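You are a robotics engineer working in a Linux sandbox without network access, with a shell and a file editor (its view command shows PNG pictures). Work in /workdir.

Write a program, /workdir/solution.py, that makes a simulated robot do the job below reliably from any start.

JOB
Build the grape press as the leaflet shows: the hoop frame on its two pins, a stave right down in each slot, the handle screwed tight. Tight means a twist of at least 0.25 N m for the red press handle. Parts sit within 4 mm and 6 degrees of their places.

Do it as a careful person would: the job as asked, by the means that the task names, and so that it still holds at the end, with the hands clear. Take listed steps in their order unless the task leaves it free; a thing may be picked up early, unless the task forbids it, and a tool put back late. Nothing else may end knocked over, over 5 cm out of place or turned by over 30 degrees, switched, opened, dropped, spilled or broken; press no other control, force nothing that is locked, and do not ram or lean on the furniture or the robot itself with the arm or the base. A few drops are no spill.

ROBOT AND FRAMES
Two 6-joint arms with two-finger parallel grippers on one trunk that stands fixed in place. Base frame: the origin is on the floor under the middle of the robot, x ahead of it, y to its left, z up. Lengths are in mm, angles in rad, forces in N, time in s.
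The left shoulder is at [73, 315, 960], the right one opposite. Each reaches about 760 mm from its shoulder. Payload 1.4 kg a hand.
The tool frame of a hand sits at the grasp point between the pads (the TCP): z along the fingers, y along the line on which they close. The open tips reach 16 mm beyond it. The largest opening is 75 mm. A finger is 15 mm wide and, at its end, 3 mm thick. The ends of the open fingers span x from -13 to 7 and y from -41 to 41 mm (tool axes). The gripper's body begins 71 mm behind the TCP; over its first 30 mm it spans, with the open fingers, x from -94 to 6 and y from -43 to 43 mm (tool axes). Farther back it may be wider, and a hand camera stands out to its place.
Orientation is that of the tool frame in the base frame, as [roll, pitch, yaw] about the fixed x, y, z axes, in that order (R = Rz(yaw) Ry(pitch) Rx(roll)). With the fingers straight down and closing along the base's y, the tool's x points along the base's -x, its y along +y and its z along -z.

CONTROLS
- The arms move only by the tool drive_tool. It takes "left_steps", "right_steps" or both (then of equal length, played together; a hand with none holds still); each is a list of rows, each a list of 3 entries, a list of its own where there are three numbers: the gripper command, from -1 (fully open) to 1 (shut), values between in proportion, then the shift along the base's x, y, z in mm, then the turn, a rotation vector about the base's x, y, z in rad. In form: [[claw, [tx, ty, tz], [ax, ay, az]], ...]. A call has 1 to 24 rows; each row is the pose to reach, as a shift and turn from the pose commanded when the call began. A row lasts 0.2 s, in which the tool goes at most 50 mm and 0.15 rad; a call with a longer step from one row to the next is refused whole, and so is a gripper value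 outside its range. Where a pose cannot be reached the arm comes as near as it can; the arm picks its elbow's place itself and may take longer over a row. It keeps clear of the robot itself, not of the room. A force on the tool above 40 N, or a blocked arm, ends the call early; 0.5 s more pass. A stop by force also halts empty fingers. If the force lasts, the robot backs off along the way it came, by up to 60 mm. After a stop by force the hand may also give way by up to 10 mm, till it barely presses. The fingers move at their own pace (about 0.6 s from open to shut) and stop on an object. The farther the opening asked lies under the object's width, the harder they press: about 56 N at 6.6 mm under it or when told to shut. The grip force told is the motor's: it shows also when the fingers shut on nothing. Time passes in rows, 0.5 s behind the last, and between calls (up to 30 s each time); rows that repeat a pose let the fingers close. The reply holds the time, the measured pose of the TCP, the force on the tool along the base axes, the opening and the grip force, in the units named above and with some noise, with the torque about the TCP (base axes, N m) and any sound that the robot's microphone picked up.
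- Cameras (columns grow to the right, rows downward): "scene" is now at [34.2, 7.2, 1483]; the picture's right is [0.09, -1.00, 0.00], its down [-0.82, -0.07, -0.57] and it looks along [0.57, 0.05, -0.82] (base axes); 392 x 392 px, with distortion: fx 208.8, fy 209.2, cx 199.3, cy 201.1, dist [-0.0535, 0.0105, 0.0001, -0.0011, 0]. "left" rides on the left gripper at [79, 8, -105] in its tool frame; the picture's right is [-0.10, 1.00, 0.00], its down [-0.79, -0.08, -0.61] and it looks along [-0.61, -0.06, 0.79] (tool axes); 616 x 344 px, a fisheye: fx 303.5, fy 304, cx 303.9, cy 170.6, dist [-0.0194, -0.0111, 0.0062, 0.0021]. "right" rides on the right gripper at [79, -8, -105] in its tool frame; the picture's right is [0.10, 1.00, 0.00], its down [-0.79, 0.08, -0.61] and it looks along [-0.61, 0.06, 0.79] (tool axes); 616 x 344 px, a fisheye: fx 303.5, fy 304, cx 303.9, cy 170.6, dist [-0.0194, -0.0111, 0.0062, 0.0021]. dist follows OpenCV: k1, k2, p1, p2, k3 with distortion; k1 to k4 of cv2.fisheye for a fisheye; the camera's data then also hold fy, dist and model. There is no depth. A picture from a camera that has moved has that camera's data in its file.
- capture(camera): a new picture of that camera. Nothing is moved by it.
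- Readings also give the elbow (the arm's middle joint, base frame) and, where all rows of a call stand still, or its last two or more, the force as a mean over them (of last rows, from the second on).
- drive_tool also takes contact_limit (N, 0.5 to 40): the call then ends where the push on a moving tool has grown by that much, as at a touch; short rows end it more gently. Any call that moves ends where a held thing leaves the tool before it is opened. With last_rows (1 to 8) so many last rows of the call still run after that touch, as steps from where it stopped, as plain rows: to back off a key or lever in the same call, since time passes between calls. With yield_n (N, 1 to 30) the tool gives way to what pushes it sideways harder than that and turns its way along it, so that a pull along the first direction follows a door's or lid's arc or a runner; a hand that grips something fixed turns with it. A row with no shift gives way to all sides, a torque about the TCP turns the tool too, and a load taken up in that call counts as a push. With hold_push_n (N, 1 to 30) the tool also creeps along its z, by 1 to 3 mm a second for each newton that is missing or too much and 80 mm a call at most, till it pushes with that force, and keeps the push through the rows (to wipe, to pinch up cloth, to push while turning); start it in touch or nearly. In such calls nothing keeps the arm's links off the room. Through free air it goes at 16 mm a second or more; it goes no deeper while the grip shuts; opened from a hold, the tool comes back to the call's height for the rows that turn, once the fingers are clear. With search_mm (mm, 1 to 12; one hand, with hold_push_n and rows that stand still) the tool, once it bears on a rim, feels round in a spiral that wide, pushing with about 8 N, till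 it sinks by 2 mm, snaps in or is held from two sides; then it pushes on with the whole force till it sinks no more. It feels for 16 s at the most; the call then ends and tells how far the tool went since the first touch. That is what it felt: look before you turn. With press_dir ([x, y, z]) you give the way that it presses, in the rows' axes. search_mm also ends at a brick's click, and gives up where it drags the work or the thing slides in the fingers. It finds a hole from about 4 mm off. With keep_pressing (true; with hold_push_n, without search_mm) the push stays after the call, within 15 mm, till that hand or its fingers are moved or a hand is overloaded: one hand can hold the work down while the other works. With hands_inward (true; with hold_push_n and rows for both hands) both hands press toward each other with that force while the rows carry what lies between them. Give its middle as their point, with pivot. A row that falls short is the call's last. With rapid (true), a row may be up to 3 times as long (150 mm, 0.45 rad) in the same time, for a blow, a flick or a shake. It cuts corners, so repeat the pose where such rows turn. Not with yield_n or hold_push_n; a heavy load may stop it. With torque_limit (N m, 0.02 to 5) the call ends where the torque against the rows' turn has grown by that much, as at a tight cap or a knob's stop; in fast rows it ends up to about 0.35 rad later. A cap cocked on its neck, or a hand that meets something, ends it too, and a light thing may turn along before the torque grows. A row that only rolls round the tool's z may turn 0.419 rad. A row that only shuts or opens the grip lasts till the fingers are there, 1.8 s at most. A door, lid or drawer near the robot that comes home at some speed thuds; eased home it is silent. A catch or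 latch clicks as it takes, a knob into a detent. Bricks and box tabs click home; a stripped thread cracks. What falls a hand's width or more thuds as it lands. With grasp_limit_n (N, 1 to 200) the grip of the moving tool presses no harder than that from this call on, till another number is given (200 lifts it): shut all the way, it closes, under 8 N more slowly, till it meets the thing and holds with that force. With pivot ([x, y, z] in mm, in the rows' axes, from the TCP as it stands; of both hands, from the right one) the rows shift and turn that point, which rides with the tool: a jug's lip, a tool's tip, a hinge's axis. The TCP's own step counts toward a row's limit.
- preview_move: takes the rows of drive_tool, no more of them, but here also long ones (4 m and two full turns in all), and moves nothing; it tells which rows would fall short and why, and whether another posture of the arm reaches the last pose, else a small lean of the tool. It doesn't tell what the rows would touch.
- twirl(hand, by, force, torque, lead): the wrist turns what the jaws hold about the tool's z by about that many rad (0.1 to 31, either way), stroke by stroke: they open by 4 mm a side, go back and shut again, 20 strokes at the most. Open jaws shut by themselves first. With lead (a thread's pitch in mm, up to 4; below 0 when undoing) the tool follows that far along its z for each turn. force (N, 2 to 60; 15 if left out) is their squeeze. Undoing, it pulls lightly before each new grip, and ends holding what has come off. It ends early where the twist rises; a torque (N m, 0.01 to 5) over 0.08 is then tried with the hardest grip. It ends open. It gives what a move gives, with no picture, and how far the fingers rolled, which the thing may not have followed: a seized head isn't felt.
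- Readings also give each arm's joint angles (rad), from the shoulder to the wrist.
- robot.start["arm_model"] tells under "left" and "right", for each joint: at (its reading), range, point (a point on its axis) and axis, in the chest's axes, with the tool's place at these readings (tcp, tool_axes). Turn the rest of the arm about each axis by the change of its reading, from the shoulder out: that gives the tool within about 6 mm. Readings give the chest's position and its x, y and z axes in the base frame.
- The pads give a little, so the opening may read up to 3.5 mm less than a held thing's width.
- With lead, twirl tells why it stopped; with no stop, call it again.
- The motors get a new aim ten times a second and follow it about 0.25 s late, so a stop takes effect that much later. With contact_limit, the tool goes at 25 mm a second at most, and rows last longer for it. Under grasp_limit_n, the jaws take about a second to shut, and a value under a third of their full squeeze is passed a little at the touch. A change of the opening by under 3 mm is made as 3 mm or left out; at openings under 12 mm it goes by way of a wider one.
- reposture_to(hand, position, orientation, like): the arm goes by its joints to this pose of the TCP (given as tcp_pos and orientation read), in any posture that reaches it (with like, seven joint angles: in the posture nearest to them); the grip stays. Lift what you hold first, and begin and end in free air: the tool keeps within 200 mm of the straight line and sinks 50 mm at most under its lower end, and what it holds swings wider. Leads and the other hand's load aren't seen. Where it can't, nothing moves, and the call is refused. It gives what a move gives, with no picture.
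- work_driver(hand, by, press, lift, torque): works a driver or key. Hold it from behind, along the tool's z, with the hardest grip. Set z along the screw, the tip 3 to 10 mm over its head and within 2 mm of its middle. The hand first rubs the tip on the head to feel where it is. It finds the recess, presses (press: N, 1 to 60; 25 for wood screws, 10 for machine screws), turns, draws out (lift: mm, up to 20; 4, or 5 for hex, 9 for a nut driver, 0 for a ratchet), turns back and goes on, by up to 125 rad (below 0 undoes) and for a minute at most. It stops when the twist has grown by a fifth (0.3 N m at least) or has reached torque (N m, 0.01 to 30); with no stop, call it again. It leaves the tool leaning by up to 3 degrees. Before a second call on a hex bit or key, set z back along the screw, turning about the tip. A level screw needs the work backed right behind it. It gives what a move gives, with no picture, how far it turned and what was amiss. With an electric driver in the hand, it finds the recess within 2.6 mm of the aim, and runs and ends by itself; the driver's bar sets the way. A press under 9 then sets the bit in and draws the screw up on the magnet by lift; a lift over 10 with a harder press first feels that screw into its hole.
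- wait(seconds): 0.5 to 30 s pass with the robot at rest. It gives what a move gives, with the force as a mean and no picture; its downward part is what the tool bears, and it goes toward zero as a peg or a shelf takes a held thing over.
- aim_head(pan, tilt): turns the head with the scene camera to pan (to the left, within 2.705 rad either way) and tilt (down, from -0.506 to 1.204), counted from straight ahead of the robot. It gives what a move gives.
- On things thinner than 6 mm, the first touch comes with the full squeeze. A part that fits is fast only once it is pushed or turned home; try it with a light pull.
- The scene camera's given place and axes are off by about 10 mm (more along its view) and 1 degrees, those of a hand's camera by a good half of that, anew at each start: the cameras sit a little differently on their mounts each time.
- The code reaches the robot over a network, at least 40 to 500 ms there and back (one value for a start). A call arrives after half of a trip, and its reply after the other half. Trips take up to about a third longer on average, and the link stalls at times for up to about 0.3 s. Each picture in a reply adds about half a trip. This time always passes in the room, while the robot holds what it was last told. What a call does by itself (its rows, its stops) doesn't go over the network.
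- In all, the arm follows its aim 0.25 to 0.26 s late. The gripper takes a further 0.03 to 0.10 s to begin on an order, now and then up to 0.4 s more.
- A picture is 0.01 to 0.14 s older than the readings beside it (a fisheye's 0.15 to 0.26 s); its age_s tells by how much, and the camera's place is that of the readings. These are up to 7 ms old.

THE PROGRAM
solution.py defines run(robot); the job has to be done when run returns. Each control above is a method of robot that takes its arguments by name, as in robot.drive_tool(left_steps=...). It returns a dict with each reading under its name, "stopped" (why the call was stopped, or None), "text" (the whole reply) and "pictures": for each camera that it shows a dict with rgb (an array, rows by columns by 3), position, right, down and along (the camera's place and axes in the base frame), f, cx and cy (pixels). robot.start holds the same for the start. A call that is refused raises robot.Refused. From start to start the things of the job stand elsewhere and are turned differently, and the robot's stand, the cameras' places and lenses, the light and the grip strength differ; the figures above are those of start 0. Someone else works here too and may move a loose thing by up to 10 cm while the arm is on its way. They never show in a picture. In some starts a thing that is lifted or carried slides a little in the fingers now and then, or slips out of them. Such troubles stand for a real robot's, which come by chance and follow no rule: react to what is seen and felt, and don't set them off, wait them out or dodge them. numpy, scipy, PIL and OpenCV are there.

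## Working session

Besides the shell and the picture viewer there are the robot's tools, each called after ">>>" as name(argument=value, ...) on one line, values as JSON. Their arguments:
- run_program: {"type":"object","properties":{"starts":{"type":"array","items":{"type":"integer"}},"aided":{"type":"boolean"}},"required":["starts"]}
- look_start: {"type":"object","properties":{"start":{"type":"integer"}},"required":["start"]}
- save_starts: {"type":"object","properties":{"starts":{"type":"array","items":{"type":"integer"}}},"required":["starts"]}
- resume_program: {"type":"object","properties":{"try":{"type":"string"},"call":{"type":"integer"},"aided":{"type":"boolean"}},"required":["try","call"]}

Start 0 reads:
clock: 0.0
left_tcp_pos: [205.4, 521.1, 1005.9]
left_orientation: [3.123, -0.002, -3.14]
left_force: [0.5, 0.3, -0.1]
left_wrist_torque: [-0.03, 0.02, -0.01]
left_grip_width: 75.1
left_grip_force: 0.1
left_joint angles: [-0.855, 0.063, 0.0, 1.658, 1.407, 1.585, -0.853]
left_elbow: [84.0, 328.0, 1222.9]
right_tcp_pos: [272.1, -11.9, 1005.5]
right_orientation: [3.129, -0.002, -3.14]
right_force: [0.3, -0.2, 0.1]
right_wrist_torque: [0.06, -0.04, 0.0]
right_grip_width: 75.1
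right_grip_force: 0.0
right_joint angles: [0.841, 0.456, 0.0, 1.161, 1.517, 1.562, 0.84]
right_elbow: [150.9, -199.1, 1197.0]
chest position: [0.0, 0.2, 960.1]
chest axes: [[1.0, 0.0, 0.0], [0.0, 1.0, 0.0], [0.0, 0.0, 1.0]]
head pan, tilt: [0.091, 0.963]
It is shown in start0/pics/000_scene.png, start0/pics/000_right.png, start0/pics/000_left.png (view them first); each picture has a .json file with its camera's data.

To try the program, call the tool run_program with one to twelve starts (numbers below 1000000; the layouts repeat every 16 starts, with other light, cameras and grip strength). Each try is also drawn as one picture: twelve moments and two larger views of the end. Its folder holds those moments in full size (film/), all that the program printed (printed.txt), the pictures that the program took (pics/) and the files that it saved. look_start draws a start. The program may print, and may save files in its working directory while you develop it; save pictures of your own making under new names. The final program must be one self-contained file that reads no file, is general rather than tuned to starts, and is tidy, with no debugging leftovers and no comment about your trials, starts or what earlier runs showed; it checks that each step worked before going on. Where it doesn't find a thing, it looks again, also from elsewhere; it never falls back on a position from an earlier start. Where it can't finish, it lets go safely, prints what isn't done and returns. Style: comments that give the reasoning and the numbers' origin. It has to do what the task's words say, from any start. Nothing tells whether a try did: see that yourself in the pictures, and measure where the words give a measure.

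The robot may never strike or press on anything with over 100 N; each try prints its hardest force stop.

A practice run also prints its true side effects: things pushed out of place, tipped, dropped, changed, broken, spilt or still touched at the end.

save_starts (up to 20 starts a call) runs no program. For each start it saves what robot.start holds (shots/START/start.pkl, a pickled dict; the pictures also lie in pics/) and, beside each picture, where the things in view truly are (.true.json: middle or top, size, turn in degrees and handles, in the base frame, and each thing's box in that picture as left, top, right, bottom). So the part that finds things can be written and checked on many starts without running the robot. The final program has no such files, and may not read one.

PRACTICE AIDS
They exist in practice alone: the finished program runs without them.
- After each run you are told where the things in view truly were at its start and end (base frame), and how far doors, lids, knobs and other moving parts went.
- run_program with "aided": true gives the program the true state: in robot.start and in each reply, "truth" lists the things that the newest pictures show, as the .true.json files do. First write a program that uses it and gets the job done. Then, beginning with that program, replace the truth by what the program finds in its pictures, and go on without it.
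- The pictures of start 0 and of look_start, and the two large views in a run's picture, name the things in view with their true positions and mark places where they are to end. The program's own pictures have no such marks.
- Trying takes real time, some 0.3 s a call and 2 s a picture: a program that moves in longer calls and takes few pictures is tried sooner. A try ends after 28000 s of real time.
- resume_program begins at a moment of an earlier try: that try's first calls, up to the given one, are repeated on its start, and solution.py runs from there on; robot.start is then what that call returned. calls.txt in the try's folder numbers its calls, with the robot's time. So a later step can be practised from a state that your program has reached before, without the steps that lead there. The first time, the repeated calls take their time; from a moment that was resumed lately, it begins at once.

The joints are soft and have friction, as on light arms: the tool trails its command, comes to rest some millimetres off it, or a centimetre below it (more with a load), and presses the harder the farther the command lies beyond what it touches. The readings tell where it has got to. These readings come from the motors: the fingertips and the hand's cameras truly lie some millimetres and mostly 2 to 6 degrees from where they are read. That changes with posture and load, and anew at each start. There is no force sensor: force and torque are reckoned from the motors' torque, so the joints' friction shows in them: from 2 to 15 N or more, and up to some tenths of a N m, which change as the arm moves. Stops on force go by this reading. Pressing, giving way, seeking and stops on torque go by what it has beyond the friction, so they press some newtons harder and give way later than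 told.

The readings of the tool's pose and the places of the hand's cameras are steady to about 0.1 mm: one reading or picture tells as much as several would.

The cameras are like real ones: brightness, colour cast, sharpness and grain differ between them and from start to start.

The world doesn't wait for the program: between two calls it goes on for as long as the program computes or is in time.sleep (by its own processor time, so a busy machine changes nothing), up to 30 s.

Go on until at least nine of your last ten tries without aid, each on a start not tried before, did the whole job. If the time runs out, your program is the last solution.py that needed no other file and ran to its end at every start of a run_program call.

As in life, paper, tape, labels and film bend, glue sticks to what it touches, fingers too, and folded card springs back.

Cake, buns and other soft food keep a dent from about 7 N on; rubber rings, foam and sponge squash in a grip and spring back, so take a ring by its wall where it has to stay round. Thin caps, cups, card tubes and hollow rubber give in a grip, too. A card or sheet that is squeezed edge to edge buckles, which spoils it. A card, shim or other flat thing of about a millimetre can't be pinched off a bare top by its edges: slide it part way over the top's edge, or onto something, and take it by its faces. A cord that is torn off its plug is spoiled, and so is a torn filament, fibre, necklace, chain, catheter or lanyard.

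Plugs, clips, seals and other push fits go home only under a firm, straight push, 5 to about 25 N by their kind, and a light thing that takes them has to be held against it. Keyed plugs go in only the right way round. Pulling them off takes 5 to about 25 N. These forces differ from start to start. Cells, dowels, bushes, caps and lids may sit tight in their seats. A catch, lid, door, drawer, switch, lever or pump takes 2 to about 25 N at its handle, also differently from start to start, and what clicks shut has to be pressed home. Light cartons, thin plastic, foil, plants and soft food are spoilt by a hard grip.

```bash
cd /workdir; ls -laR . | head -50; cat start0/pics/*.json; nproc; free -g; python3 -c "import cv2, scipy, numpy; print(cv2.__version__, scipy.__version__, numpy.__version__)"
```

```text
.:
total 16
drwxr-xr-x  4 agent agent 4096 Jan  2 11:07 .
drwxr-xr-x 22 root  root  4096 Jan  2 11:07 ..
drwxr-xr-x  2 agent agent 4096 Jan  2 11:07 pics
drwxr-xr-x  3 agent agent 4096 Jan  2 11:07 start0

./pics:
total 8
drwxr-xr-x 2 agent agent 4096 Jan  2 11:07 .
drwxr-xr-x 4 agent agent 4096 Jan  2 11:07 ..

./start0:
total 12
drwxr-xr-x 3 agent agent 4096 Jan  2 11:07 .
drwxr-xr-x 4 agent agent 4096 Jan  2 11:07 ..
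drwxr-xr-x 2 agent agent 4096 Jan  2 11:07 pics

./start0/pics:
total 872
drwxr-xr-x 2 agent agent   4096 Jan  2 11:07 .
drwxr-xr-x 3 agent agent   4096 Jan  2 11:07 ..
-rw-r--r-- 1 agent agent    273 Jan  1  1970 000_left.json
-rw-r--r-- 1 agent agent 333948 Jan  1  1970 000_left.png
-rw-r--r-- 1 agent agent    272 Jan  1  1970 000_right.json
-rw-r--r-- 1 agent agent 302611 Jan  1  1970 000_right.png
-rw-r--r-- 1 agent agent    271 Jan  1  1970 000_scene.json
-rw-r--r-- 1 agent agent 231566 Jan  1  1970 000_scene.png
{"position": [126.4, 526.7, 1112.3], "right": [0.0954, 0.9953, 0.0185], "down": [0.7882, -0.0869, 0.6092], "along": [0.608, -0.0435, -0.7927], "f": 303.5, "cx": 303.9, "cy": 170.6, "fy": 304.0, "dist": [-0.0194, -0.0111, 0.0062, 0.0021], "model": "fisheye", "age_s": 0.206}{"position": [192.1, -21.0, 1109.8], "right": [-0.0993, 0.995, 0.0118], "down": [0.7879, 0.0713, 0.6116], "along": [0.6077, 0.0702, -0.7911], "f": 303.5, "cx": 303.9, "cy": 170.6, "fy": 304.0, "dist": [-0.0194, -0.0111, 0.0062, 0.0021], "model": "fisheye", "age_s": 0.241}{"position": [34.2, 7.2, 1483.0], "right": [0.0903, -0.9959, 0.0], "down": [-0.818, -0.0742, -0.5704], "along": [0.5681, 0.0515, -0.8213], "f": 208.8, "cx": 199.3, "cy": 201.1, "fy": 209.2, "dist": [-0.0535, 0.0105, 0.0001, -0.0011, 0], "model": "radial", "age_s": 0.041}2
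               total        used        free      shared  buff/cache   available
Mem:               3           0           3           0           0           3
Swap:              0           0           0
4.12.0 1.16.1 2.3.5
```

View /workdir/start0/pics/000_scene.png

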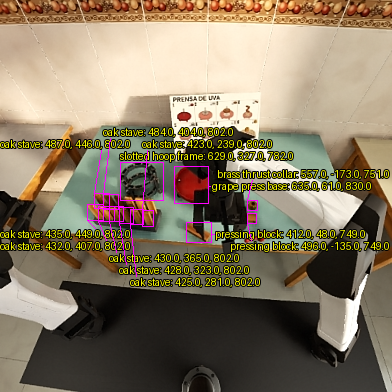

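View /workdir/start0/pics/000_right.png

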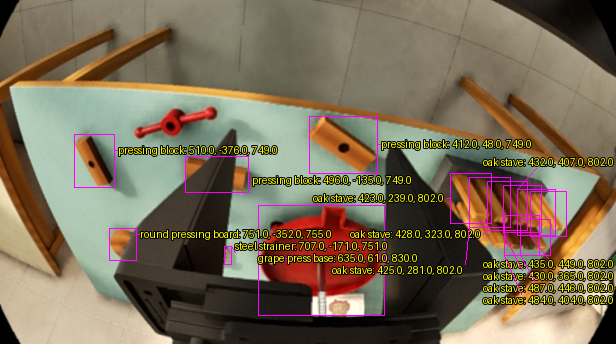

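View /workdir/start0/pics/000_left.png

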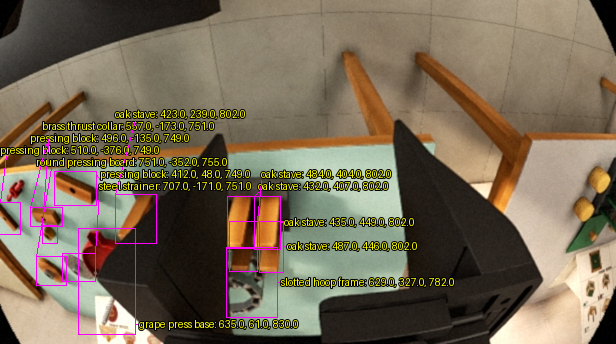

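>>> save_starts(starts=[0,1,2,3,4,5,6,7,8,9,10,11,12,13,14,15])

```text
shots/0: start.pkl, pics/000_scene.true.json, pics/000_right.true.json, pics/000_left.true.json
shots/1: start.pkl, pics/000_scene.true.json, pics/000_right.true.json, pics/000_left.true.json
shots/2: start.pkl, pics/000_scene.true.json, pics/000_right.true.json, pics/000_left.true.json
shots/3: start.pkl, pics/000_scene.true.json, pics/000_right.true.json, pics/000_left.true.json
shots/4: start.pkl, pics/000_scene.true.json, pics/000_right.true.json, pics/000_left.true.json
shots/5: start.pkl, pics/000_scene.true.json, pics/000_right.true.json, pics/000_left.true.json
shots/6: start.pkl, pics/000_scene.true.json, pics/000_right.true.json, pics/000_left.true.json
shots/7: start.pkl, pics/000_scene.true.json, pics/000_right.true.json, pics/000_left.true.json
shots/8: start.pkl, pics/000_scene.true.json, pics/000_right.true.json, pics/000_left.true.json
shots/9: start.pkl, pics/000_scene.true.json, pics/000_right.true.json, pics/000_left.true.json
shots/10: start.pkl, pics/000_scene.true.json, pics/000_right.true.json, pics/000_left.true.json
shots/11: start.pkl, pics/000_scene.true.json, pics/000_right.true.json, pics/000_left.true.json
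shots/12: start.pkl, pics/000_scene.true.json, pics/000_right.true.json, pics/000_left.true.json
shots/13: start.pkl, pics/000_scene.true.json, pics/000_right.true.json, pics/000_left.true.json
shots/14: start.pkl, pics/000_scene.true.json, pics/000_right.true.json, pics/000_left.true.json
shots/15: start.pkl, pics/000_scene.true.json, pics/000_right.true.json, pics/000_left.true.json
```

>>> look_start(start=1)

```text
clock: 0.0
left_tcp_pos: [218.0, 514.0, 1031.9]
left_orientation: [3.128, -0.005, 3.142]
left_force: [0.0, -1.0, 0.2]
left_wrist_torque: [0.02, -0.01, -0.02]
left_grip_width: 75.0
left_grip_force: 0.0
left_joint angles: [-0.806, 0.096, 0.0, 1.518, 1.52, 1.583, -0.806]
left_elbow: [91.1, 333.1, 1223.2]
right_tcp_pos: [295.4, -408.6, 1001.9]
right_orientation: [-3.133, -0.005, 3.138]
right_force: [-0.7, -0.5, -0.3]
right_wrist_torque: [0.02, 0.02, 0.02]
right_grip_width: 75.0
right_grip_force: 0.1
right_joint angles: [-0.367, 0.108, 0.0, 1.627, 1.408, 1.581, -0.363]
right_elbow: [105.0, -317.1, 1222.0]
chest position: [0.2, -0.0, 960.0]
chest axes: [[1.0, 0.0, 0.0], [0.0, 1.0, 0.0], [0.0, 0.0, 1.0]]
head pan, tilt: [0.101, 1.004]
pictures: runs/002_start1/pics/000_scene.png, runs/002_start1/pics/000_right.png, runs/002_start1/pics/000_left.png
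```

```bash
cd /workdir; ls -R . | head -80
```

```text
.:
pics
runs
shots
start0

./pics:

./runs:
002_start1

./runs/002_start1:
pics

./runs/002_start1/pics:
000_left.json
000_left.png
000_right.json
000_right.png
000_scene.json
000_scene.png

./shots:
0
1
10
11
12
13
14
15
2
3
4
5
6
7
8
9

./shots/0:
pics
start.pkl

./shots/0/pics:
000_left.json
000_left.png
000_left.true.json
000_right.json
000_right.png
000_right.true.json
000_scene.json
000_scene.png
000_scene.true.json

./shots/1:
pics
start.pkl

./shots/1/pics:
000_left.json
000_left.png
000_left.true.json
000_right.json
000_right.png
000_right.true.json
000_scene.json
000_scene.png
000_scene.true.json

./shots/10:
pics
start.pkl

./shots/10/pics:
000_left.json
000_left.png
000_left.true.json
000_right.json
000_right.png
```

```bash
cd /workdir; python3 -c "
import json,pickle
for c in ['scene','right','left']:
    print(c)
    d=json.load(open(f'shots/0/pics/000_{c}.true.json'))
    if isinstance(d,dict):
        for k,v in d.items():
            if isinstance(v,list):
                for x in v: print(' ',k,x)
            else: print(k,v)
    else:
        for x in d: print(x)
s=pickle.load(open('shots/0/start.pkl','rb'))
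for k,v in s.items():
    if k=='pictures':
        for c,p in v.items(): print(c,{a:(b if a!='rgb' else b.shape) for a,b in p.items()})
    else: print(k,v)
"
```

```text
scene
time_s 0.0
  things {'name': 'grape press base', 'centre': [635.0, 61.0, 830.0], 'size': [224.0, 248.0, 180.0], 'yaw': -88.0, 'tilt': 0, 'foot_top_z': [740.0, 920.0], 'box': [174, 166, 208, 203]}
  things {'name': 'steel strainer', 'centre': [707.0, -171.0, 751.0], 'size': [112.0, 112.0, 22.0], 'yaw': -100.0, 'tilt': 0, 'foot_top_z': [740.0, 762.0]}
  things {'name': 'round pressing board', 'centre': [751.0, -352.0, 755.0], 'size': [112.0, 112.0, 30.0], 'yaw': 110.0, 'tilt': 0, 'foot_top_z': [740.0, 770.0]}
  things {'name': 'pressing block', 'centre': [510.0, -376.0, 749.0], 'size': [96.0, 34.0, 18.0], 'yaw': 18.0, 'tilt': 0, 'foot_top_z': [740.0, 758.0]}
  things {'name': 'pressing block', 'centre': [412.0, 48.0, 749.0], 'size': [96.0, 34.0, 18.0], 'yaw': -118.0, 'tilt': 0, 'foot_top_z': [740.0, 758.0], 'box': [186, 222, 211, 242]}
  things {'name': 'pressing block', 'centre': [496.0, -135.0, 749.0], 'size': [96.0, 34.0, 18.0], 'yaw': 86.0, 'tilt': 0, 'foot_top_z': [740.0, 758.0], 'box': [247, 213, 256, 223]}
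  things {'name': 'brass thrust collar', 'centre': [557.0, -173.0, 751.0], 'size': [40.0, 40.0, 22.0], 'yaw': 102.0, 'tilt': 0, 'foot_top_z': [740.0, 762.0], 'box': [247, 200, 257, 210]}
  things {'name': 'slotted hoop frame', 'centre': [629.0, 327.0, 782.0], 'size': [204.0, 159.0, 84.0], 'yaw': -104.0, 'tilt': 0, 'foot_top_z': [740.0, 824.0], 'box': [120, 162, 163, 200]}
  things {'name': 'oak stave', 'centre': [435.0, 449.0, 802.0], 'size': [26.0, 10.0, 115.0], 'yaw': -93.0, 'tilt': 0, 'foot_top_z': [745.0, 860.0], 'box': [87, 204, 103, 220]}
  things {'name': 'oak stave', 'centre': [432.0, 407.0, 802.0], 'size': [26.0, 10.0, 115.0], 'yaw': -93.0, 'tilt': 0, 'foot_top_z': [745.0, 860.0], 'box': [98, 206, 114, 221]}
  things {'name': 'oak stave', 'centre': [430.0, 365.0, 802.0], 'size': [26.0, 10.0, 115.0], 'yaw': -93.0, 'tilt': 0, 'foot_top_z': [745.0, 860.0], 'box': [109, 206, 123, 221]}
  things {'name': 'oak stave', 'centre': [428.0, 323.0, 802.0], 'size': [26.0, 10.0, 115.0], 'yaw': -93.0, 'tilt': 0, 'foot_top_z': [745.0, 860.0], 'box': [119, 207, 133, 223]}
  things {'name': 'oak stave', 'centre': [425.0, 281.0, 802.0], 'size': [26.0, 10.0, 115.0], 'yaw': -93.0, 'tilt': 0, 'foot_top_z': [745.0, 860.0], 'box': [130, 209, 143, 224]}
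  things {'name': 'oak stave', 'centre': [423.0, 239.0, 802.0], 'size': [26.0, 10.0, 115.0], 'yaw': -93.0, 'tilt': 0, 'foot_top_z': [745.0, 860.0], 'box': [142, 210, 153, 226]}
  things {'name': 'oak stave', 'centre': [487.0, 446.0, 802.0], 'size': [26.0, 10.0, 115.0], 'yaw': -93.0, 'tilt': 0, 'foot_top_z': [745.0, 860.0], 'box': [94, 193, 109, 208]}
  things {'name': 'oak stave', 'centre': [484.0, 404.0, 802.0], 'size': [26.0, 10.0, 115.0], 'yaw': -93.0, 'tilt': 0, 'foot_top_z': [745.0, 860.0], 'box': [103, 194, 118, 209]}
right
time_s 0.0
  things {'name': 'grape press base', 'centre': [635.0, 61.0, 830.0], 'size': [224.0, 248.0, 180.0], 'yaw': -88.0, 'tilt': 0, 'foot_top_z': [740.0, 920.0], 'box': [258, 205, 384, 315]}
  things {'name': 'steel strainer', 'centre': [707.0, -171.0, 751.0], 'size': [112.0, 112.0, 22.0], 'yaw': -100.0, 'tilt': 0, 'foot_top_z': [740.0, 762.0], 'box': [224, 246, 231, 264]}
  things {'name': 'round pressing board', 'centre': [751.0, -352.0, 755.0], 'size': [112.0, 112.0, 30.0], 'yaw': 110.0, 'tilt': 0, 'foot_top_z': [740.0, 770.0], 'box': [109, 228, 136, 260]}
  things {'name': 'pressing block', 'centre': [510.0, -376.0, 749.0], 'size': [96.0, 34.0, 18.0], 'yaw': 18.0, 'tilt': 0, 'foot_top_z': [740.0, 758.0], 'box': [74, 134, 114, 187]}
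  things {'name': 'pressing block', 'centre': [412.0, 48.0, 749.0], 'size': [96.0, 34.0, 18.0], 'yaw': -118.0, 'tilt': 0, 'foot_top_z': [740.0, 758.0], 'box': [309, 116, 377, 173]}
  things {'name': 'pressing block', 'centre': [496.0, -135.0, 749.0], 'size': [96.0, 34.0, 18.0], 'yaw': 86.0, 'tilt': 0, 'foot_top_z': [740.0, 758.0], 'box': [185, 156, 248, 192]}
  things {'name': 'brass thrust collar', 'centre': [557.0, -173.0, 751.0], 'size': [40.0, 40.0, 22.0], 'yaw': 102.0, 'tilt': 0, 'foot_top_z': [740.0, 762.0]}
  things {'name': 'slotted hoop frame', 'centre': [629.0, 327.0, 782.0], 'size': [204.0, 159.0, 84.0], 'yaw': -104.0, 'tilt': 0, 'foot_top_z': [740.0, 824.0]}
  things {'name': 'oak stave', 'centre': [435.0, 449.0, 802.0], 'size': [26.0, 10.0, 115.0], 'yaw': -93.0, 'tilt': 0, 'foot_top_z': [745.0, 860.0], 'box': [530, 191, 566, 236]}
  things {'name': 'oak stave', 'centre': [432.0, 407.0, 802.0], 'size': [26.0, 10.0, 115.0], 'yaw': -93.0, 'tilt': 0, 'foot_top_z': [745.0, 860.0], 'box': [517, 189, 555, 235]}
  things {'name': 'oak stave', 'centre': [430.0, 365.0, 802.0], 'size': [26.0, 10.0, 115.0], 'yaw': -93.0, 'tilt': 0, 'foot_top_z': [745.0, 860.0], 'box': [503, 185, 541, 232]}
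  things {'name': 'oak stave', 'centre': [428.0, 323.0, 802.0], 'size': [26.0, 10.0, 115.0], 'yaw': -93.0, 'tilt': 0, 'foot_top_z': [745.0, 860.0], 'box': [487, 181, 527, 230]}
  things {'name': 'oak stave', 'centre': [425.0, 281.0, 802.0], 'size': [26.0, 10.0, 115.0], 'yaw': -93.0, 'tilt': 0, 'foot_top_z': [745.0, 860.0], 'box': [469, 177, 510, 227]}
  things {'name': 'oak stave', 'centre': [423.0, 239.0, 802.0], 'size': [26.0, 10.0, 115.0], 'yaw': -93.0, 'tilt': 0, 'foot_top_z': [745.0, 860.0], 'box': [450, 173, 491, 223]}
  things {'name': 'oak stave', 'centre': [487.0, 446.0, 802.0], 'size': [26.0, 10.0, 115.0], 'yaw': -93.0, 'tilt': 0, 'foot_top_z': [745.0, 860.0], 'box': [520, 219, 550, 255]}
  things {'name': 'oak stave', 'centre': [484.0, 404.0, 802.0], 'size': [26.0, 10.0, 115.0], 'yaw': -93.0, 'tilt': 0, 'foot_top_z': [745.0, 860.0], 'box': [504, 215, 539, 255]}
left
time_s 0.0
  things {'name': 'grape press base', 'centre': [635.0, 61.0, 830.0], 'size': [224.0, 248.0, 180.0], 'yaw': -88.0, 'tilt': 0, 'foot_top_z': [740.0, 920.0], 'box': [78, 228, 135, 334]}
  things {'name': 'steel strainer', 'centre': [707.0, -171.0, 751.0], 'size': [112.0, 112.0, 22.0], 'yaw': -100.0, 'tilt': 0, 'foot_top_z': [740.0, 762.0], 'box': [62, 253, 95, 281]}
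  things {'name': 'round pressing board', 'centre': [751.0, -352.0, 755.0], 'size': [112.0, 112.0, 30.0], 'yaw': 110.0, 'tilt': 0, 'foot_top_z': [740.0, 770.0], 'box': [36, 256, 66, 285]}
  things {'name': 'pressing block', 'centre': [510.0, -376.0, 749.0], 'size': [96.0, 34.0, 18.0], 'yaw': 18.0, 'tilt': 0, 'foot_top_z': [740.0, 758.0], 'box': [-7, 202, 20, 234]}
  things {'name': 'pressing block', 'centre': [412.0, 48.0, 749.0], 'size': [96.0, 34.0, 18.0], 'yaw': -118.0, 'tilt': 0, 'foot_top_z': [740.0, 758.0], 'box': [54, 171, 96, 205]}
  things {'name': 'pressing block', 'centre': [496.0, -135.0, 749.0], 'size': [96.0, 34.0, 18.0], 'yaw': 86.0, 'tilt': 0, 'foot_top_z': [740.0, 758.0], 'box': [30, 207, 62, 226]}
  things {'name': 'brass thrust collar', 'centre': [557.0, -173.0, 751.0], 'size': [40.0, 40.0, 22.0], 'yaw': 102.0, 'tilt': 0, 'foot_top_z': [740.0, 762.0], 'box': [42, 225, 57, 243]}
  things {'name': 'slotted hoop frame', 'centre': [629.0, 327.0, 782.0], 'size': [204.0, 159.0, 84.0], 'yaw': -104.0, 'tilt': 0, 'foot_top_z': [740.0, 824.0], 'box': [226, 247, 277, 317]}
  things {'name': 'oak stave', 'centre': [435.0, 449.0, 802.0], 'size': [26.0, 10.0, 115.0], 'yaw': -93.0, 'tilt': 0, 'foot_top_z': [745.0, 860.0], 'box': [254, 196, 280, 249]}
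  things {'name': 'oak stave', 'centre': [432.0, 407.0, 802.0], 'size': [26.0, 10.0, 115.0], 'yaw': -93.0, 'tilt': 0, 'foot_top_z': [745.0, 860.0], 'box': [227, 196, 254, 248]}
  things {'name': 'oak stave', 'centre': [430.0, 365.0, 802.0], 'size': [26.0, 10.0, 115.0], 'yaw': -93.0, 'tilt': 0, 'foot_top_z': [745.0, 860.0]}
  things {'name': 'oak stave', 'centre': [428.0, 323.0, 802.0], 'size': [26.0, 10.0, 115.0], 'yaw': -93.0, 'tilt': 0, 'foot_top_z': [745.0, 860.0]}
  things {'name': 'oak stave', 'centre': [425.0, 281.0, 802.0], 'size': [26.0, 10.0, 115.0], 'yaw': -93.0, 'tilt': 0, 'foot_top_z': [745.0, 860.0]}
  things {'name': 'oak stave', 'centre': [423.0, 239.0, 802.0], 'size': [26.0, 10.0, 115.0], 'yaw': -93.0, 'tilt': 0, 'foot_top_z': [745.0, 860.0], 'box': [115, 194, 156, 243]}
  things {'name': 'oak stave', 'centre': [487.0, 446.0, 802.0], 'size': [26.0, 10.0, 115.0], 'yaw': -93.0, 'tilt': 0, 'foot_top_z': [745.0, 860.0], 'box': [259, 221, 283, 272]}
  things {'name': 'oak stave', 'centre': [484.0, 404.0, 802.0], 'size': [26.0, 10.0, 115.0], 'yaw': -93.0, 'tilt': 0, 'foot_top_z': [745.0, 860.0], 'box': [229, 221, 257, 271]}
stopped None
text clock: 0.0
left_tcp_pos: [205.4, 521.1, 1005.9]
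left_orientation: [3.123, -0.002, -3.14]
left_force: [0.5, 0.3, -0.1]
left_wrist_torque: [-0.03, 0.02, -0.01]
left_grip_width: 75.1
left_grip_force: 0.1
left_joint angles: [-0.855, 0.063, 0.0, 1.658, 1.407, 1.585, -0.853]
left_elbow: [84.0, 328.0, 1222.9]
right_tcp_pos: [272.1, -11.9, 1005.5]
right_orientation: [3.129, -0.002, -3.14]
right_force: [0.3, -0.2, 0.1]
right_wrist_torque: [0.06, -0.04, 0.0]
right_grip_width: 75.1
right_grip_force: 0.0
right_joint angles: [0.841, 0.456, 0.0, 1.161, 1.517, 1.562, 0.84]
right_elbow: [150.9, -199.1, 1197.0]
chest position: [0.0, 0.2, 960.1]
chest axes: [[1.0, 0.0, 0.0], [0.0, 1.0, 0.0], [0.0, 0.0, 1.0]]
head pan, tilt: [0.091, 0.963]
clock 0.0
left_tcp_pos [205.4, 521.1, 1005.9]
left_orientation [3.123, -0.002, -3.14]
left_force [0.5, 0.3, -0.1]
left_wrist_torque [-0.03, 0.02, -0.01]
left_grip_width 75.1
left_grip_force 0.1
left_joint angles [-0.855, 0.063, 0.0, 1.658, 1.407, 1.585, -0.853]
left_elbow [84.0, 328.0, 1222.9]
right_tcp_pos [272.1, -11.9, 1005.5]
right_orientation [3.129, -0.002, -3.14]
right_force [0.3, -0.2, 0.1]
right_wrist_torque [0.06, -0.04, 0.0]
right_grip_width 75.1
right_grip_force 0.0
right_joint angles [0.841, 0.456, 0.0, 1.161, 1.517, 1.562, 0.84]
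right_elbow [150.9, -199.1, 1197.0]
chest position [0.0, 0.2, 960.1]
chest axes [[1.0, 0.0, 0.0], [0.0, 1.0, 0.0], [0.0, 0.0, 1.0]]
head pan, tilt [0.091, 0.963]
scene {'position': array([  34.2,    7.2, 1483. ]), 'right': array([ 0.0903, -0.9959,  0.    ]), 'down': array([-0.818 , -0.0742, -0.5704]), 'along': array([ 0.5681,  0.0515, -0.8213]), 'f': 208.8, 'cx': 199.3, 'cy': 201.1, 'fy': 209.2, 'dist': array([-0.0535,  0.0105,  0.0001, -0.0011,  0.    ]), 'model': 'radial', 'age_s': 0.041, 'rgb': (392, 392, 3)}
right {'position': array([ 192.1,  -21. , 1109.8]), 'right': array([-0.0993,  0.995 ,  0.0118]), 'down': array([0.7879, 0.0713, 0.6116]), 'along': array([ 0.6077,  0.0702, -0.7911]), 'f': 303.5, 'cx': 303.9, 'cy': 170.6, 'fy': 304.0, 'dist': array([-0.0194, -0.0111,  0.0062,  0.0021]), 'model': 'fisheye', 'age_s': 0.241, 'rgb': (344, 616, 3)}
left {'position': array([ 126.4,  526.7, 1112.3]), 'right': array([0.0954, 0.9953, 0.0185]), 'down': array([ 0.7882, -0.0869,  0.6092]), 'along': array([ 0.608 , -0.0435, -0.7927]), 'f': 303.5, 'cx': 303.9, 'cy': 170.6, 'fy': 304.0, 'dist': array([-0.0194, -0.0111,  0.0062,  0.0021]), 'model': 'fisheye', 'age_s': 0.206, 'rgb': (344, 616, 3)}
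arm_model {'left': {'at': [-0.85504, 0.06318, 0.0, 1.65754, 1.40708, 1.58424, -0.85277], 'range': [[-2.58309, 3.01942], [-1.53589, 2.05949], [0.0, 0.0], [0.03491, 3.05433], [-1.53589, 1.53589], [0.03491, 3.10669], [-2.05949, 2.05949]], 'point': [[60.0, 300.0, -40.9], [73.1, 315.1, 0.0], [73.1, 315.1, 0.0], [84.1, 327.7, 263.5], [248.9, 517.2, 286.2], [275.5, 547.8, 212.8], [249.5, 518.7, 176.9]], 'axis': [[0.0, 0.0, -1.0], [-0.7546, 0.6562, 0.0], [0.0, 0.0, 0.0], [-0.7546, 0.6562, 0.0], [-0.7546, 0.6562, 0.0], [0.6561, 0.7546, 0.0138], [0.0011, -0.0192, 0.9998]], 'slides': [False, False, False, False, False, False, False], 'tcp': [205.4, 521.1, 46.0], 'tool_axes': [[-1.0, -0.0024, 0.0011], [-0.0024, 0.9998, 0.0192], [-0.0011, 0.0192, -0.9998]]}, 'right': {'at': [0.84107, 0.45553, 0.0, 1.16117, 1.51652, 1.56172, 0.83898], 'range': [[-2.58309, 3.01942], [-1.53589, 2.05949], [0.0, 0.0], [0.03491, 3.05433], [-1.53589, 1.53589], [0.03491, 3.10669], [-2.05949, 2.05949]], 'point': [[60.0, -300.0, -40.9], [73.3, -285.1, 0.0], [73.3, -285.1, 0.0], [150.8, -198.5, 237.1], [315.8, -14.0, 285.8], [342.5, 15.8, 212.1], [316.2, -13.2, 176.5]], 'axis': [[0.0, 0.0, 1.0], [-0.7453, 0.6667, 0.0], [0.0, 0.0, 0.0], [-0.7453, 0.6667, 0.0], [-0.7453, 0.6667, 0.0], [-0.6667, -0.7453, -0.0083], [-0.0012, 0.0123, -0.9999]], 'slides': [False, False, False, False, False, False, False], 'tcp': [272.0, -11.7, 45.5], 'tool_axes': [[-1.0, -0.0021, 0.0012], [-0.0021, 0.9999, 0.0123], [-0.0012, 0.0123, -0.9999]]}}
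```

View /workdir/runs/002_start1/pics/000_scene.png

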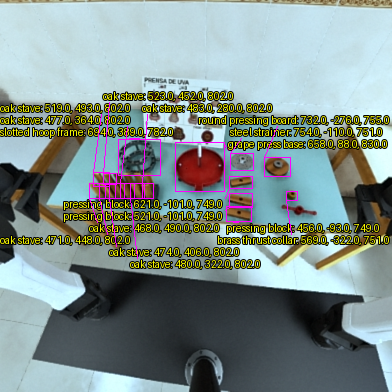

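```bash
cd /workdir; mkdir -p dev; cat > dev/mont.py <<'E'
import cv2, numpy as np, sys
ims=[]
for s in range(16):
    im=cv2.imread(f'shots/{s}/pics/000_scene.png')
    im=im[50:270,40:370]
    im=cv2.resize(im,None,fx=1.5,fy=1.5,interpolation=cv2.INTER_CUBIC)
    cv2.putText(im,str(s),(5,20),0,0.7,(0,0,255),2)
    ims.append(im)
rows=[np.hstack(ims[i:i+4]) for i in range(0,16,4)]
cv2.imwrite('dev/m.png',np.vstack(rows))
E
python3 dev/mont.py
python3 -c "
import json
for s in range(16):
    th={}
    for c in ['scene','right','left']:
        for t in json.load(open(f'shots/{s}/pics/000_{c}.true.json'))['things']:
            th[(t['name'],tuple(t['centre']))]=t
    print('start',s)
    st=[]
    for k,t in th.items():
        if 'stave' in k[0]: st.append((t['centre'][:2],t['yaw'],t['size'],t['foot_top_z']))
        else: print('   ',t['name'],t['centre'],t['size'],t['yaw'], t.get('handles',''))
    print('    staves',len(st),[s[0] for s in st],st[0][1:])
"
```

```text
start 0
    grape press base [635.0, 61.0, 830.0] [224.0, 248.0, 180.0] -88.0 
    steel strainer [707.0, -171.0, 751.0] [112.0, 112.0, 22.0] -100.0 
    round pressing board [751.0, -352.0, 755.0] [112.0, 112.0, 30.0] 110.0 
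    pressing block [510.0, -376.0, 749.0] [96.0, 34.0, 18.0] 18.0 
    pressing block [412.0, 48.0, 749.0] [96.0, 34.0, 18.0] -118.0 
    pressing block [496.0, -135.0, 749.0] [96.0, 34.0, 18.0] 86.0 
    brass thrust collar [557.0, -173.0, 751.0] [40.0, 40.0, 22.0] 102.0 
    slotted hoop frame [629.0, 327.0, 782.0] [204.0, 159.0, 84.0] -104.0 
    staves 8 [[435.0, 449.0], [432.0, 407.0], [430.0, 365.0], [428.0, 323.0], [425.0, 281.0], [423.0, 239.0], [487.0, 446.0], [484.0, 404.0]] (-93.0, [26.0, 10.0, 115.0], [745.0, 860.0])
start 1
    grape press base [658.0, 88.0, 830.0] [224.0, 248.0, 180.0] -86.0 
    steel strainer [754.0, -110.0, 751.0] [112.0, 112.0, 22.0] -83.0 
    round pressing board [732.0, -276.0, 755.0] [112.0, 112.0, 30.0] -52.0 
    pressing block [621.0, -101.0, 749.0] [96.0, 34.0, 18.0] -72.0 
    pressing block [521.0, -101.0, 749.0] [96.0, 34.0, 18.0] -100.0 
    pressing block [456.0, -93.0, 749.0] [96.0, 34.0, 18.0] 81.0 
    brass thrust collar [569.0, -322.0, 751.0] [40.0, 40.0, 22.0] -170.0 
    slotted hoop frame [694.0, 389.0, 782.0] [204.0, 159.0, 84.0] -69.0 
    staves 8 [[468.0, 490.0], [471.0, 448.0], [474.0, 406.0], [477.0, 364.0], [480.0, 322.0], [483.0, 280.0], [519.0, 493.0], [523.0, 452.0]] (-86.0, [26.0, 10.0, 115.0], [745.0, 860.0])
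start 2
    grape press base [494.0, 52.0, 830.0] [224.0, 248.0, 180.0] -96.0 
    steel strainer [563.0, -190.0, 751.0] [112.0, 112.0, 22.0] -117.0 
    round pressing board [544.0, -385.0, 755.0] [112.0, 112.0, 30.0] 178.0 
    pressing block [306.0, 70.0, 749.0] [96.0, 34.0, 18.0] -83.0 
    pressing block [443.0, -150.0, 749.0] [96.0, 34.0, 18.0] -101.0 
    pressing block [308.0, -155.0, 749.0] [96.0, 34.0, 18.0] -89.0 
    brass thrust collar [406.0, -384.0, 751.0] [40.0, 40.0, 22.0] -57.0 
    slotted hoop frame [544.0, 310.0, 782.0] [204.0, 159.0, 84.0] -98.0 
    staves 8 [[340.0, 461.0], [338.0, 419.0], [337.0, 377.0], [335.0, 335.0], [334.0, 293.0], [332.0, 251.0], [392.0, 459.0], [390.0, 417.0]] (-92.0, [26.0, 10.0, 115.0], [745.0, 860.0])
start 3
    grape press base [573.0, 50.0, 830.0] [224.0, 248.0, 180.0] -92.0 
    steel strainer [632.0, -168.0, 751.0] [112.0, 112.0, 22.0] -90.0 
    round pressing board [674.0, -317.0, 755.0] [112.0, 112.0, 30.0] -89.0 
    pressing block [736.0, -188.0, 749.0] [96.0, 34.0, 18.0] -96.0 
    pressing block [544.0, -409.0, 749.0] [96.0, 34.0, 18.0] -111.0 
    pressing block [455.0, -247.0, 749.0] [96.0, 34.0, 18.0] -3.0 
    brass thrust collar [522.0, -111.0, 751.0] [40.0, 40.0, 22.0] -147.0 
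    slotted hoop frame [664.0, 348.0, 782.0] [204.0, 159.0, 84.0] -75.0 
    staves 8 [[413.0, 473.0], [417.0, 431.0], [420.0, 390.0], [424.0, 348.0], [427.0, 306.0], [431.0, 264.0], [465.0, 478.0], [469.0, 436.0]] (-85.0, [26.0, 10.0, 115.0], [745.0, 860.0])
start 4
    grape press base [486.0, 107.0, 830.0] [224.0, 248.0, 180.0] -86.0 
    steel strainer [620.0, -127.0, 751.0] [112.0, 112.0, 22.0] -91.0 
    round pressing board [624.0, -309.0, 755.0] [112.0, 112.0, 30.0] -78.0 
    pressing block [452.0, -318.0, 749.0] [96.0, 34.0, 18.0] -40.0 
    pressing block [426.0, -90.0, 749.0] [96.0, 34.0, 18.0] -104.0 
    pressing block [343.0, -77.0, 749.0] [96.0, 34.0, 18.0] -91.0 
    brass thrust collar [427.0, -196.0, 751.0] [40.0, 40.0, 22.0] 65.0 
    slotted hoop frame [503.0, 393.0, 782.0] [204.0, 159.0, 84.0] -92.0 
    staves 8 [[321.0, 510.0], [321.0, 468.0], [321.0, 426.0], [321.0, 384.0], [321.0, 342.0], [321.0, 300.0], [373.0, 510.0], [373.0, 468.0]] (-90.0, [26.0, 10.0, 115.0], [745.0, 860.0])
start 5
    grape press base [570.0, 1.0, 830.0] [224.0, 248.0, 180.0] -180.0 
    steel strainer [619.0, -247.0, 751.0] [112.0, 112.0, 22.0] 168.0 
    round pressing board [706.0, -440.0, 755.0] [112.0, 112.0, 30.0] 52.0 
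    pressing block [517.0, -194.0, 749.0] [96.0, 34.0, 18.0] -92.0 
    pressing block [452.0, -208.0, 749.0] [96.0, 34.0, 18.0] -85.0 
    pressing block [367.0, -199.0, 749.0] [96.0, 34.0, 18.0] -76.0 
    brass thrust collar [408.0, -81.0, 751.0] [40.0, 40.0, 22.0] 113.0 
    slotted hoop frame [604.0, 275.0, 782.0] [204.0, 159.0, 84.0] -79.0 
    staves 8 [[417.0, 380.0], [417.0, 338.0], [417.0, 296.0], [416.0, 254.0], [416.0, 212.0], [415.0, 170.0], [469.0, 380.0], [469.0, 338.0]] (-91.0, [26.0, 10.0, 115.0], [745.0, 860.0])
start 6
    grape press base [479.0, 3.0, 830.0] [224.0, 248.0, 180.0] -87.0 
    steel strainer [622.0, -216.0, 751.0] [112.0, 112.0, 22.0] -93.0 
    round pressing board [600.0, -350.0, 755.0] [112.0, 112.0, 30.0] -90.0 
    pressing block [745.0, -374.0, 749.0] [96.0, 34.0, 18.0] 125.0 
    pressing block [382.0, -182.0, 749.0] [96.0, 34.0, 18.0] -94.0 
    pressing block [448.0, -310.0, 749.0] [96.0, 34.0, 18.0] -82.0 
    brass thrust collar [515.0, -209.0, 751.0] [40.0, 40.0, 22.0] 67.0 
    slotted hoop frame [566.0, 287.0, 782.0] [204.0, 159.0, 84.0] -96.0 
    staves 8 [[371.0, 402.0], [371.0, 360.0], [371.0, 318.0], [371.0, 276.0], [371.0, 234.0], [371.0, 192.0], [423.0, 402.0], [423.0, 360.0]] (-90.0, [26.0, 10.0, 115.0], [745.0, 860.0])
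start 7
    grape press base [408.0, 57.0, 830.0] [224.0, 248.0, 180.0] -88.0 
    steel strainer [536.0, -158.0, 751.0] [112.0, 112.0, 22.0] 174.0 
    round pressing board [484.0, -389.0, 755.0] [112.0, 112.0, 30.0] 129.0 
    pressing block [418.0, -136.0, 749.0] [96.0, 34.0, 18.0] -83.0 
    pressing block [342.0, -186.0, 749.0] [96.0, 34.0, 18.0] -107.0 
    pressing block [258.0, -170.0, 749.0] [96.0, 34.0, 18.0] 64.0 
    brass thrust collar [456.0, -264.0, 751.0] [40.0, 40.0, 22.0] -69.0 
    slotted hoop frame [490.0, 339.0, 782.0] [204.0, 159.0, 84.0] -97.0 
    staves 8 [[263.0, 443.0], [269.0, 402.0], [276.0, 360.0], [282.0, 319.0], [288.0, 277.0], [295.0, 236.0], [315.0, 451.0], [321.0, 410.0]] (-81.0, [26.0, 10.0, 115.0], [745.0, 860.0])
start 8
    grape press base [584.0, 41.0, 830.0] [224.0, 248.0, 180.0] -92.0 
    steel strainer [594.0, -207.0, 751.0] [112.0, 112.0, 22.0] -77.0 
    round pressing board [620.0, -389.0, 755.0] [112.0, 112.0, 30.0] -74.0 
    pressing block [441.0, -275.0, 749.0] [96.0, 34.0, 18.0] -46.0 
    pressing block [453.0, -162.0, 749.0] [96.0, 34.0, 18.0] -115.0 
    pressing block [384.0, -103.0, 749.0] [96.0, 34.0, 18.0] -92.0 
    brass thrust collar [489.0, -405.0, 751.0] [40.0, 40.0, 22.0] 98.0 
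    slotted hoop frame [588.0, 312.0, 782.0] [204.0, 159.0, 84.0] -87.0 
    staves 8 [[371.0, 436.0], [374.0, 394.0], [377.0, 352.0], [380.0, 310.0], [384.0, 268.0], [387.0, 226.0], [423.0, 440.0], [426.0, 398.0]] (-86.0, [26.0, 10.0, 115.0], [745.0, 860.0])
start 9
    grape press base [409.0, -409.0, 830.0] [224.0, 248.0, 180.0] -135.0 
    steel strainer [376.0, -654.0, 751.0] [112.0, 112.0, 22.0] 42.0 
    round pressing board [282.0, -786.0, 755.0] [112.0, 112.0, 30.0] 148.0 
    pressing block [252.0, -551.0, 749.0] [96.0, 34.0, 18.0] 120.0 
    pressing block [122.0, -516.0, 749.0] [96.0, 34.0, 18.0] 8.0 
    pressing block [253.0, -324.0, 749.0] [96.0, 34.0, 18.0] -141.0 
    brass thrust collar [183.0, -636.0, 751.0] [40.0, 40.0, 22.0] -36.0 
    slotted hoop frame [642.0, -267.0, 782.0] [204.0, 159.0, 84.0] -152.0 
    staves 8 [[588.0, -17.0], [560.0, -49.0], [532.0, -80.0], [504.0, -111.0], [476.0, -142.0], [448.0, -174.0], [627.0, -52.0], [599.0, -83.0]] (-132.0, [26.0, 10.0, 115.0], [745.0, 860.0])
start 10
    grape press base [527.0, -7.0, 830.0] [224.0, 248.0, 180.0] -96.0 
    steel strainer [620.0, -208.0, 751.0] [112.0, 112.0, 22.0] -97.0 
    round pressing board [702.0, -409.0, 755.0] [112.0, 112.0, 30.0] -30.0 
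    pressing block [499.0, -209.0, 749.0] [96.0, 34.0, 18.0] -93.0 
    pressing block [434.0, -223.0, 749.0] [96.0, 34.0, 18.0] -90.0 
    pressing block [350.0, -171.0, 749.0] [96.0, 34.0, 18.0] 88.0 
    brass thrust collar [543.0, -335.0, 751.0] [40.0, 40.0, 22.0] -169.0 
    slotted hoop frame [606.0, 295.0, 782.0] [204.0, 159.0, 84.0] -95.0 
    staves 8 [[408.0, 384.0], [408.0, 342.0], [407.0, 300.0], [407.0, 258.0], [407.0, 216.0], [407.0, 174.0], [460.0, 384.0], [460.0, 342.0]] (-90.0, [26.0, 10.0, 115.0], [745.0, 860.0])
start 11
    grape press base [586.0, -104.0, 830.0] [224.0, 248.0, 180.0] -98.0 
    steel strainer [670.0, -305.0, 751.0] [112.0, 112.0, 22.0] -90.0 
    round pressing board [757.0, -455.0, 755.0] [112.0, 112.0, 30.0] 54.0 
    pressing block [554.0, -309.0, 749.0] [96.0, 34.0, 18.0] -83.0 
    pressing block [498.0, -295.0, 749.0] [96.0, 34.0, 18.0] -90.0 
    pressing block [420.0, -299.0, 749.0] [96.0, 34.0, 18.0] 100.0 
    brass thrust collar [622.0, -464.0, 751.0] [40.0, 40.0, 22.0] -73.0 
    slotted hoop frame [655.0, 157.0, 782.0] [204.0, 159.0, 84.0] -95.0 
    staves 8 [[461.0, 312.0], [458.0, 270.0], [456.0, 228.0], [454.0, 186.0], [452.0, 144.0], [450.0, 102.0], [512.0, 309.0], [510.0, 267.0]] (-93.0, [26.0, 10.0, 115.0], [745.0, 860.0])
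start 12
    grape press base [476.0, -50.0, 830.0] [224.0, 248.0, 180.0] -90.0 
    steel strainer [555.0, -268.0, 751.0] [112.0, 112.0, 22.0] -88.0 
    round pressing board [640.0, -463.0, 755.0] [112.0, 112.0, 30.0] -24.0 
    pressing block [659.0, -28.0, 749.0] [96.0, 34.0, 18.0] -63.0 
    pressing block [394.0, -265.0, 749.0] [96.0, 34.0, 18.0] -115.0 
    pressing block [308.0, -72.0, 749.0] [96.0, 34.0, 18.0] 93.0 
    brass thrust collar [678.0, -342.0, 751.0] [40.0, 40.0, 22.0] -121.0 
    slotted hoop frame [554.0, 218.0, 782.0] [204.0, 159.0, 84.0] -93.0 
    staves 8 [[354.0, 343.0], [350.0, 302.0], [347.0, 260.0], [343.0, 218.0], [340.0, 176.0], [336.0, 134.0], [405.0, 339.0], [402.0, 297.0]] (-95.0, [26.0, 10.0, 115.0], [745.0, 860.0])
start 13
    grape press base [530.0, 59.0, 830.0] [224.0, 248.0, 180.0] -93.0 
    steel strainer [606.0, -188.0, 751.0] [112.0, 112.0, 22.0] 96.0 
    round pressing board [595.0, -357.0, 755.0] [112.0, 112.0, 30.0] -180.0 
    pressing block [483.0, -143.0, 749.0] [96.0, 34.0, 18.0] -92.0 
    pressing block [396.0, -157.0, 749.0] [96.0, 34.0, 18.0] -73.0 
    pressing block [313.0, -83.0, 749.0] [96.0, 34.0, 18.0] -95.0 
    brass thrust collar [355.0, -254.0, 751.0] [40.0, 40.0, 22.0] 13.0 
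    slotted hoop frame [565.0, 329.0, 782.0] [204.0, 159.0, 84.0] -91.0 
    staves 8 [[321.0, 440.0], [324.0, 398.0], [326.0, 356.0], [328.0, 314.0], [331.0, 272.0], [333.0, 230.0], [373.0, 443.0], [375.0, 401.0]] (-87.0, [26.0, 10.0, 115.0], [745.0, 860.0])
start 14
    grape press base [432.0, 37.0, 830.0] [224.0, 248.0, 180.0] -93.0 
    steel strainer [542.0, -160.0, 751.0] [112.0, 112.0, 22.0] -82.0 
    round pressing board [545.0, -349.0, 755.0] [112.0, 112.0, 30.0] -174.0 
    pressing block [409.0, -160.0, 749.0] [96.0, 34.0, 18.0] -84.0 
    pressing block [321.0, -154.0, 749.0] [96.0, 34.0, 18.0] -82.0 
    pressing block [402.0, -280.0, 749.0] [96.0, 34.0, 18.0] -168.0 
    brass thrust collar [361.0, -407.0, 751.0] [40.0, 40.0, 22.0] -58.0 
    slotted hoop frame [501.0, 317.0, 782.0] [204.0, 159.0, 84.0] -92.0 
    staves 8 [[263.0, 455.0], [272.0, 414.0], [281.0, 374.0], [291.0, 333.0], [300.0, 292.0], [309.0, 251.0], [314.0, 467.0], [323.0, 426.0]] (-77.0, [26.0, 10.0, 115.0], [745.0, 860.0])
start 15
    grape press base [520.0, 97.0, 830.0] [224.0, 248.0, 180.0] -96.0 
    steel strainer [633.0, -109.0, 751.0] [112.0, 112.0, 22.0] -96.0 
    round pressing board [665.0, -349.0, 755.0] [112.0, 112.0, 30.0] 72.0 
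    pressing block [552.0, -234.0, 749.0] [96.0, 34.0, 18.0] -172.0 
    pressing block [496.0, -93.0, 749.0] [96.0, 34.0, 18.0] -127.0 
    pressing block [389.0, -116.0, 749.0] [96.0, 34.0, 18.0] -73.0 
    brass thrust collar [386.0, -243.0, 751.0] [40.0, 40.0, 22.0] 110.0 
    slotted hoop frame [605.0, 374.0, 782.0] [204.0, 159.0, 84.0] -96.0 
    staves 8 [[385.0, 529.0], [387.0, 487.0], [388.0, 445.0], [389.0, 403.0], [390.0, 361.0], [391.0, 319.0], [437.0, 530.0], [439.0, 488.0]] (-88.0, [26.0, 10.0, 115.0], [745.0, 860.0])
```

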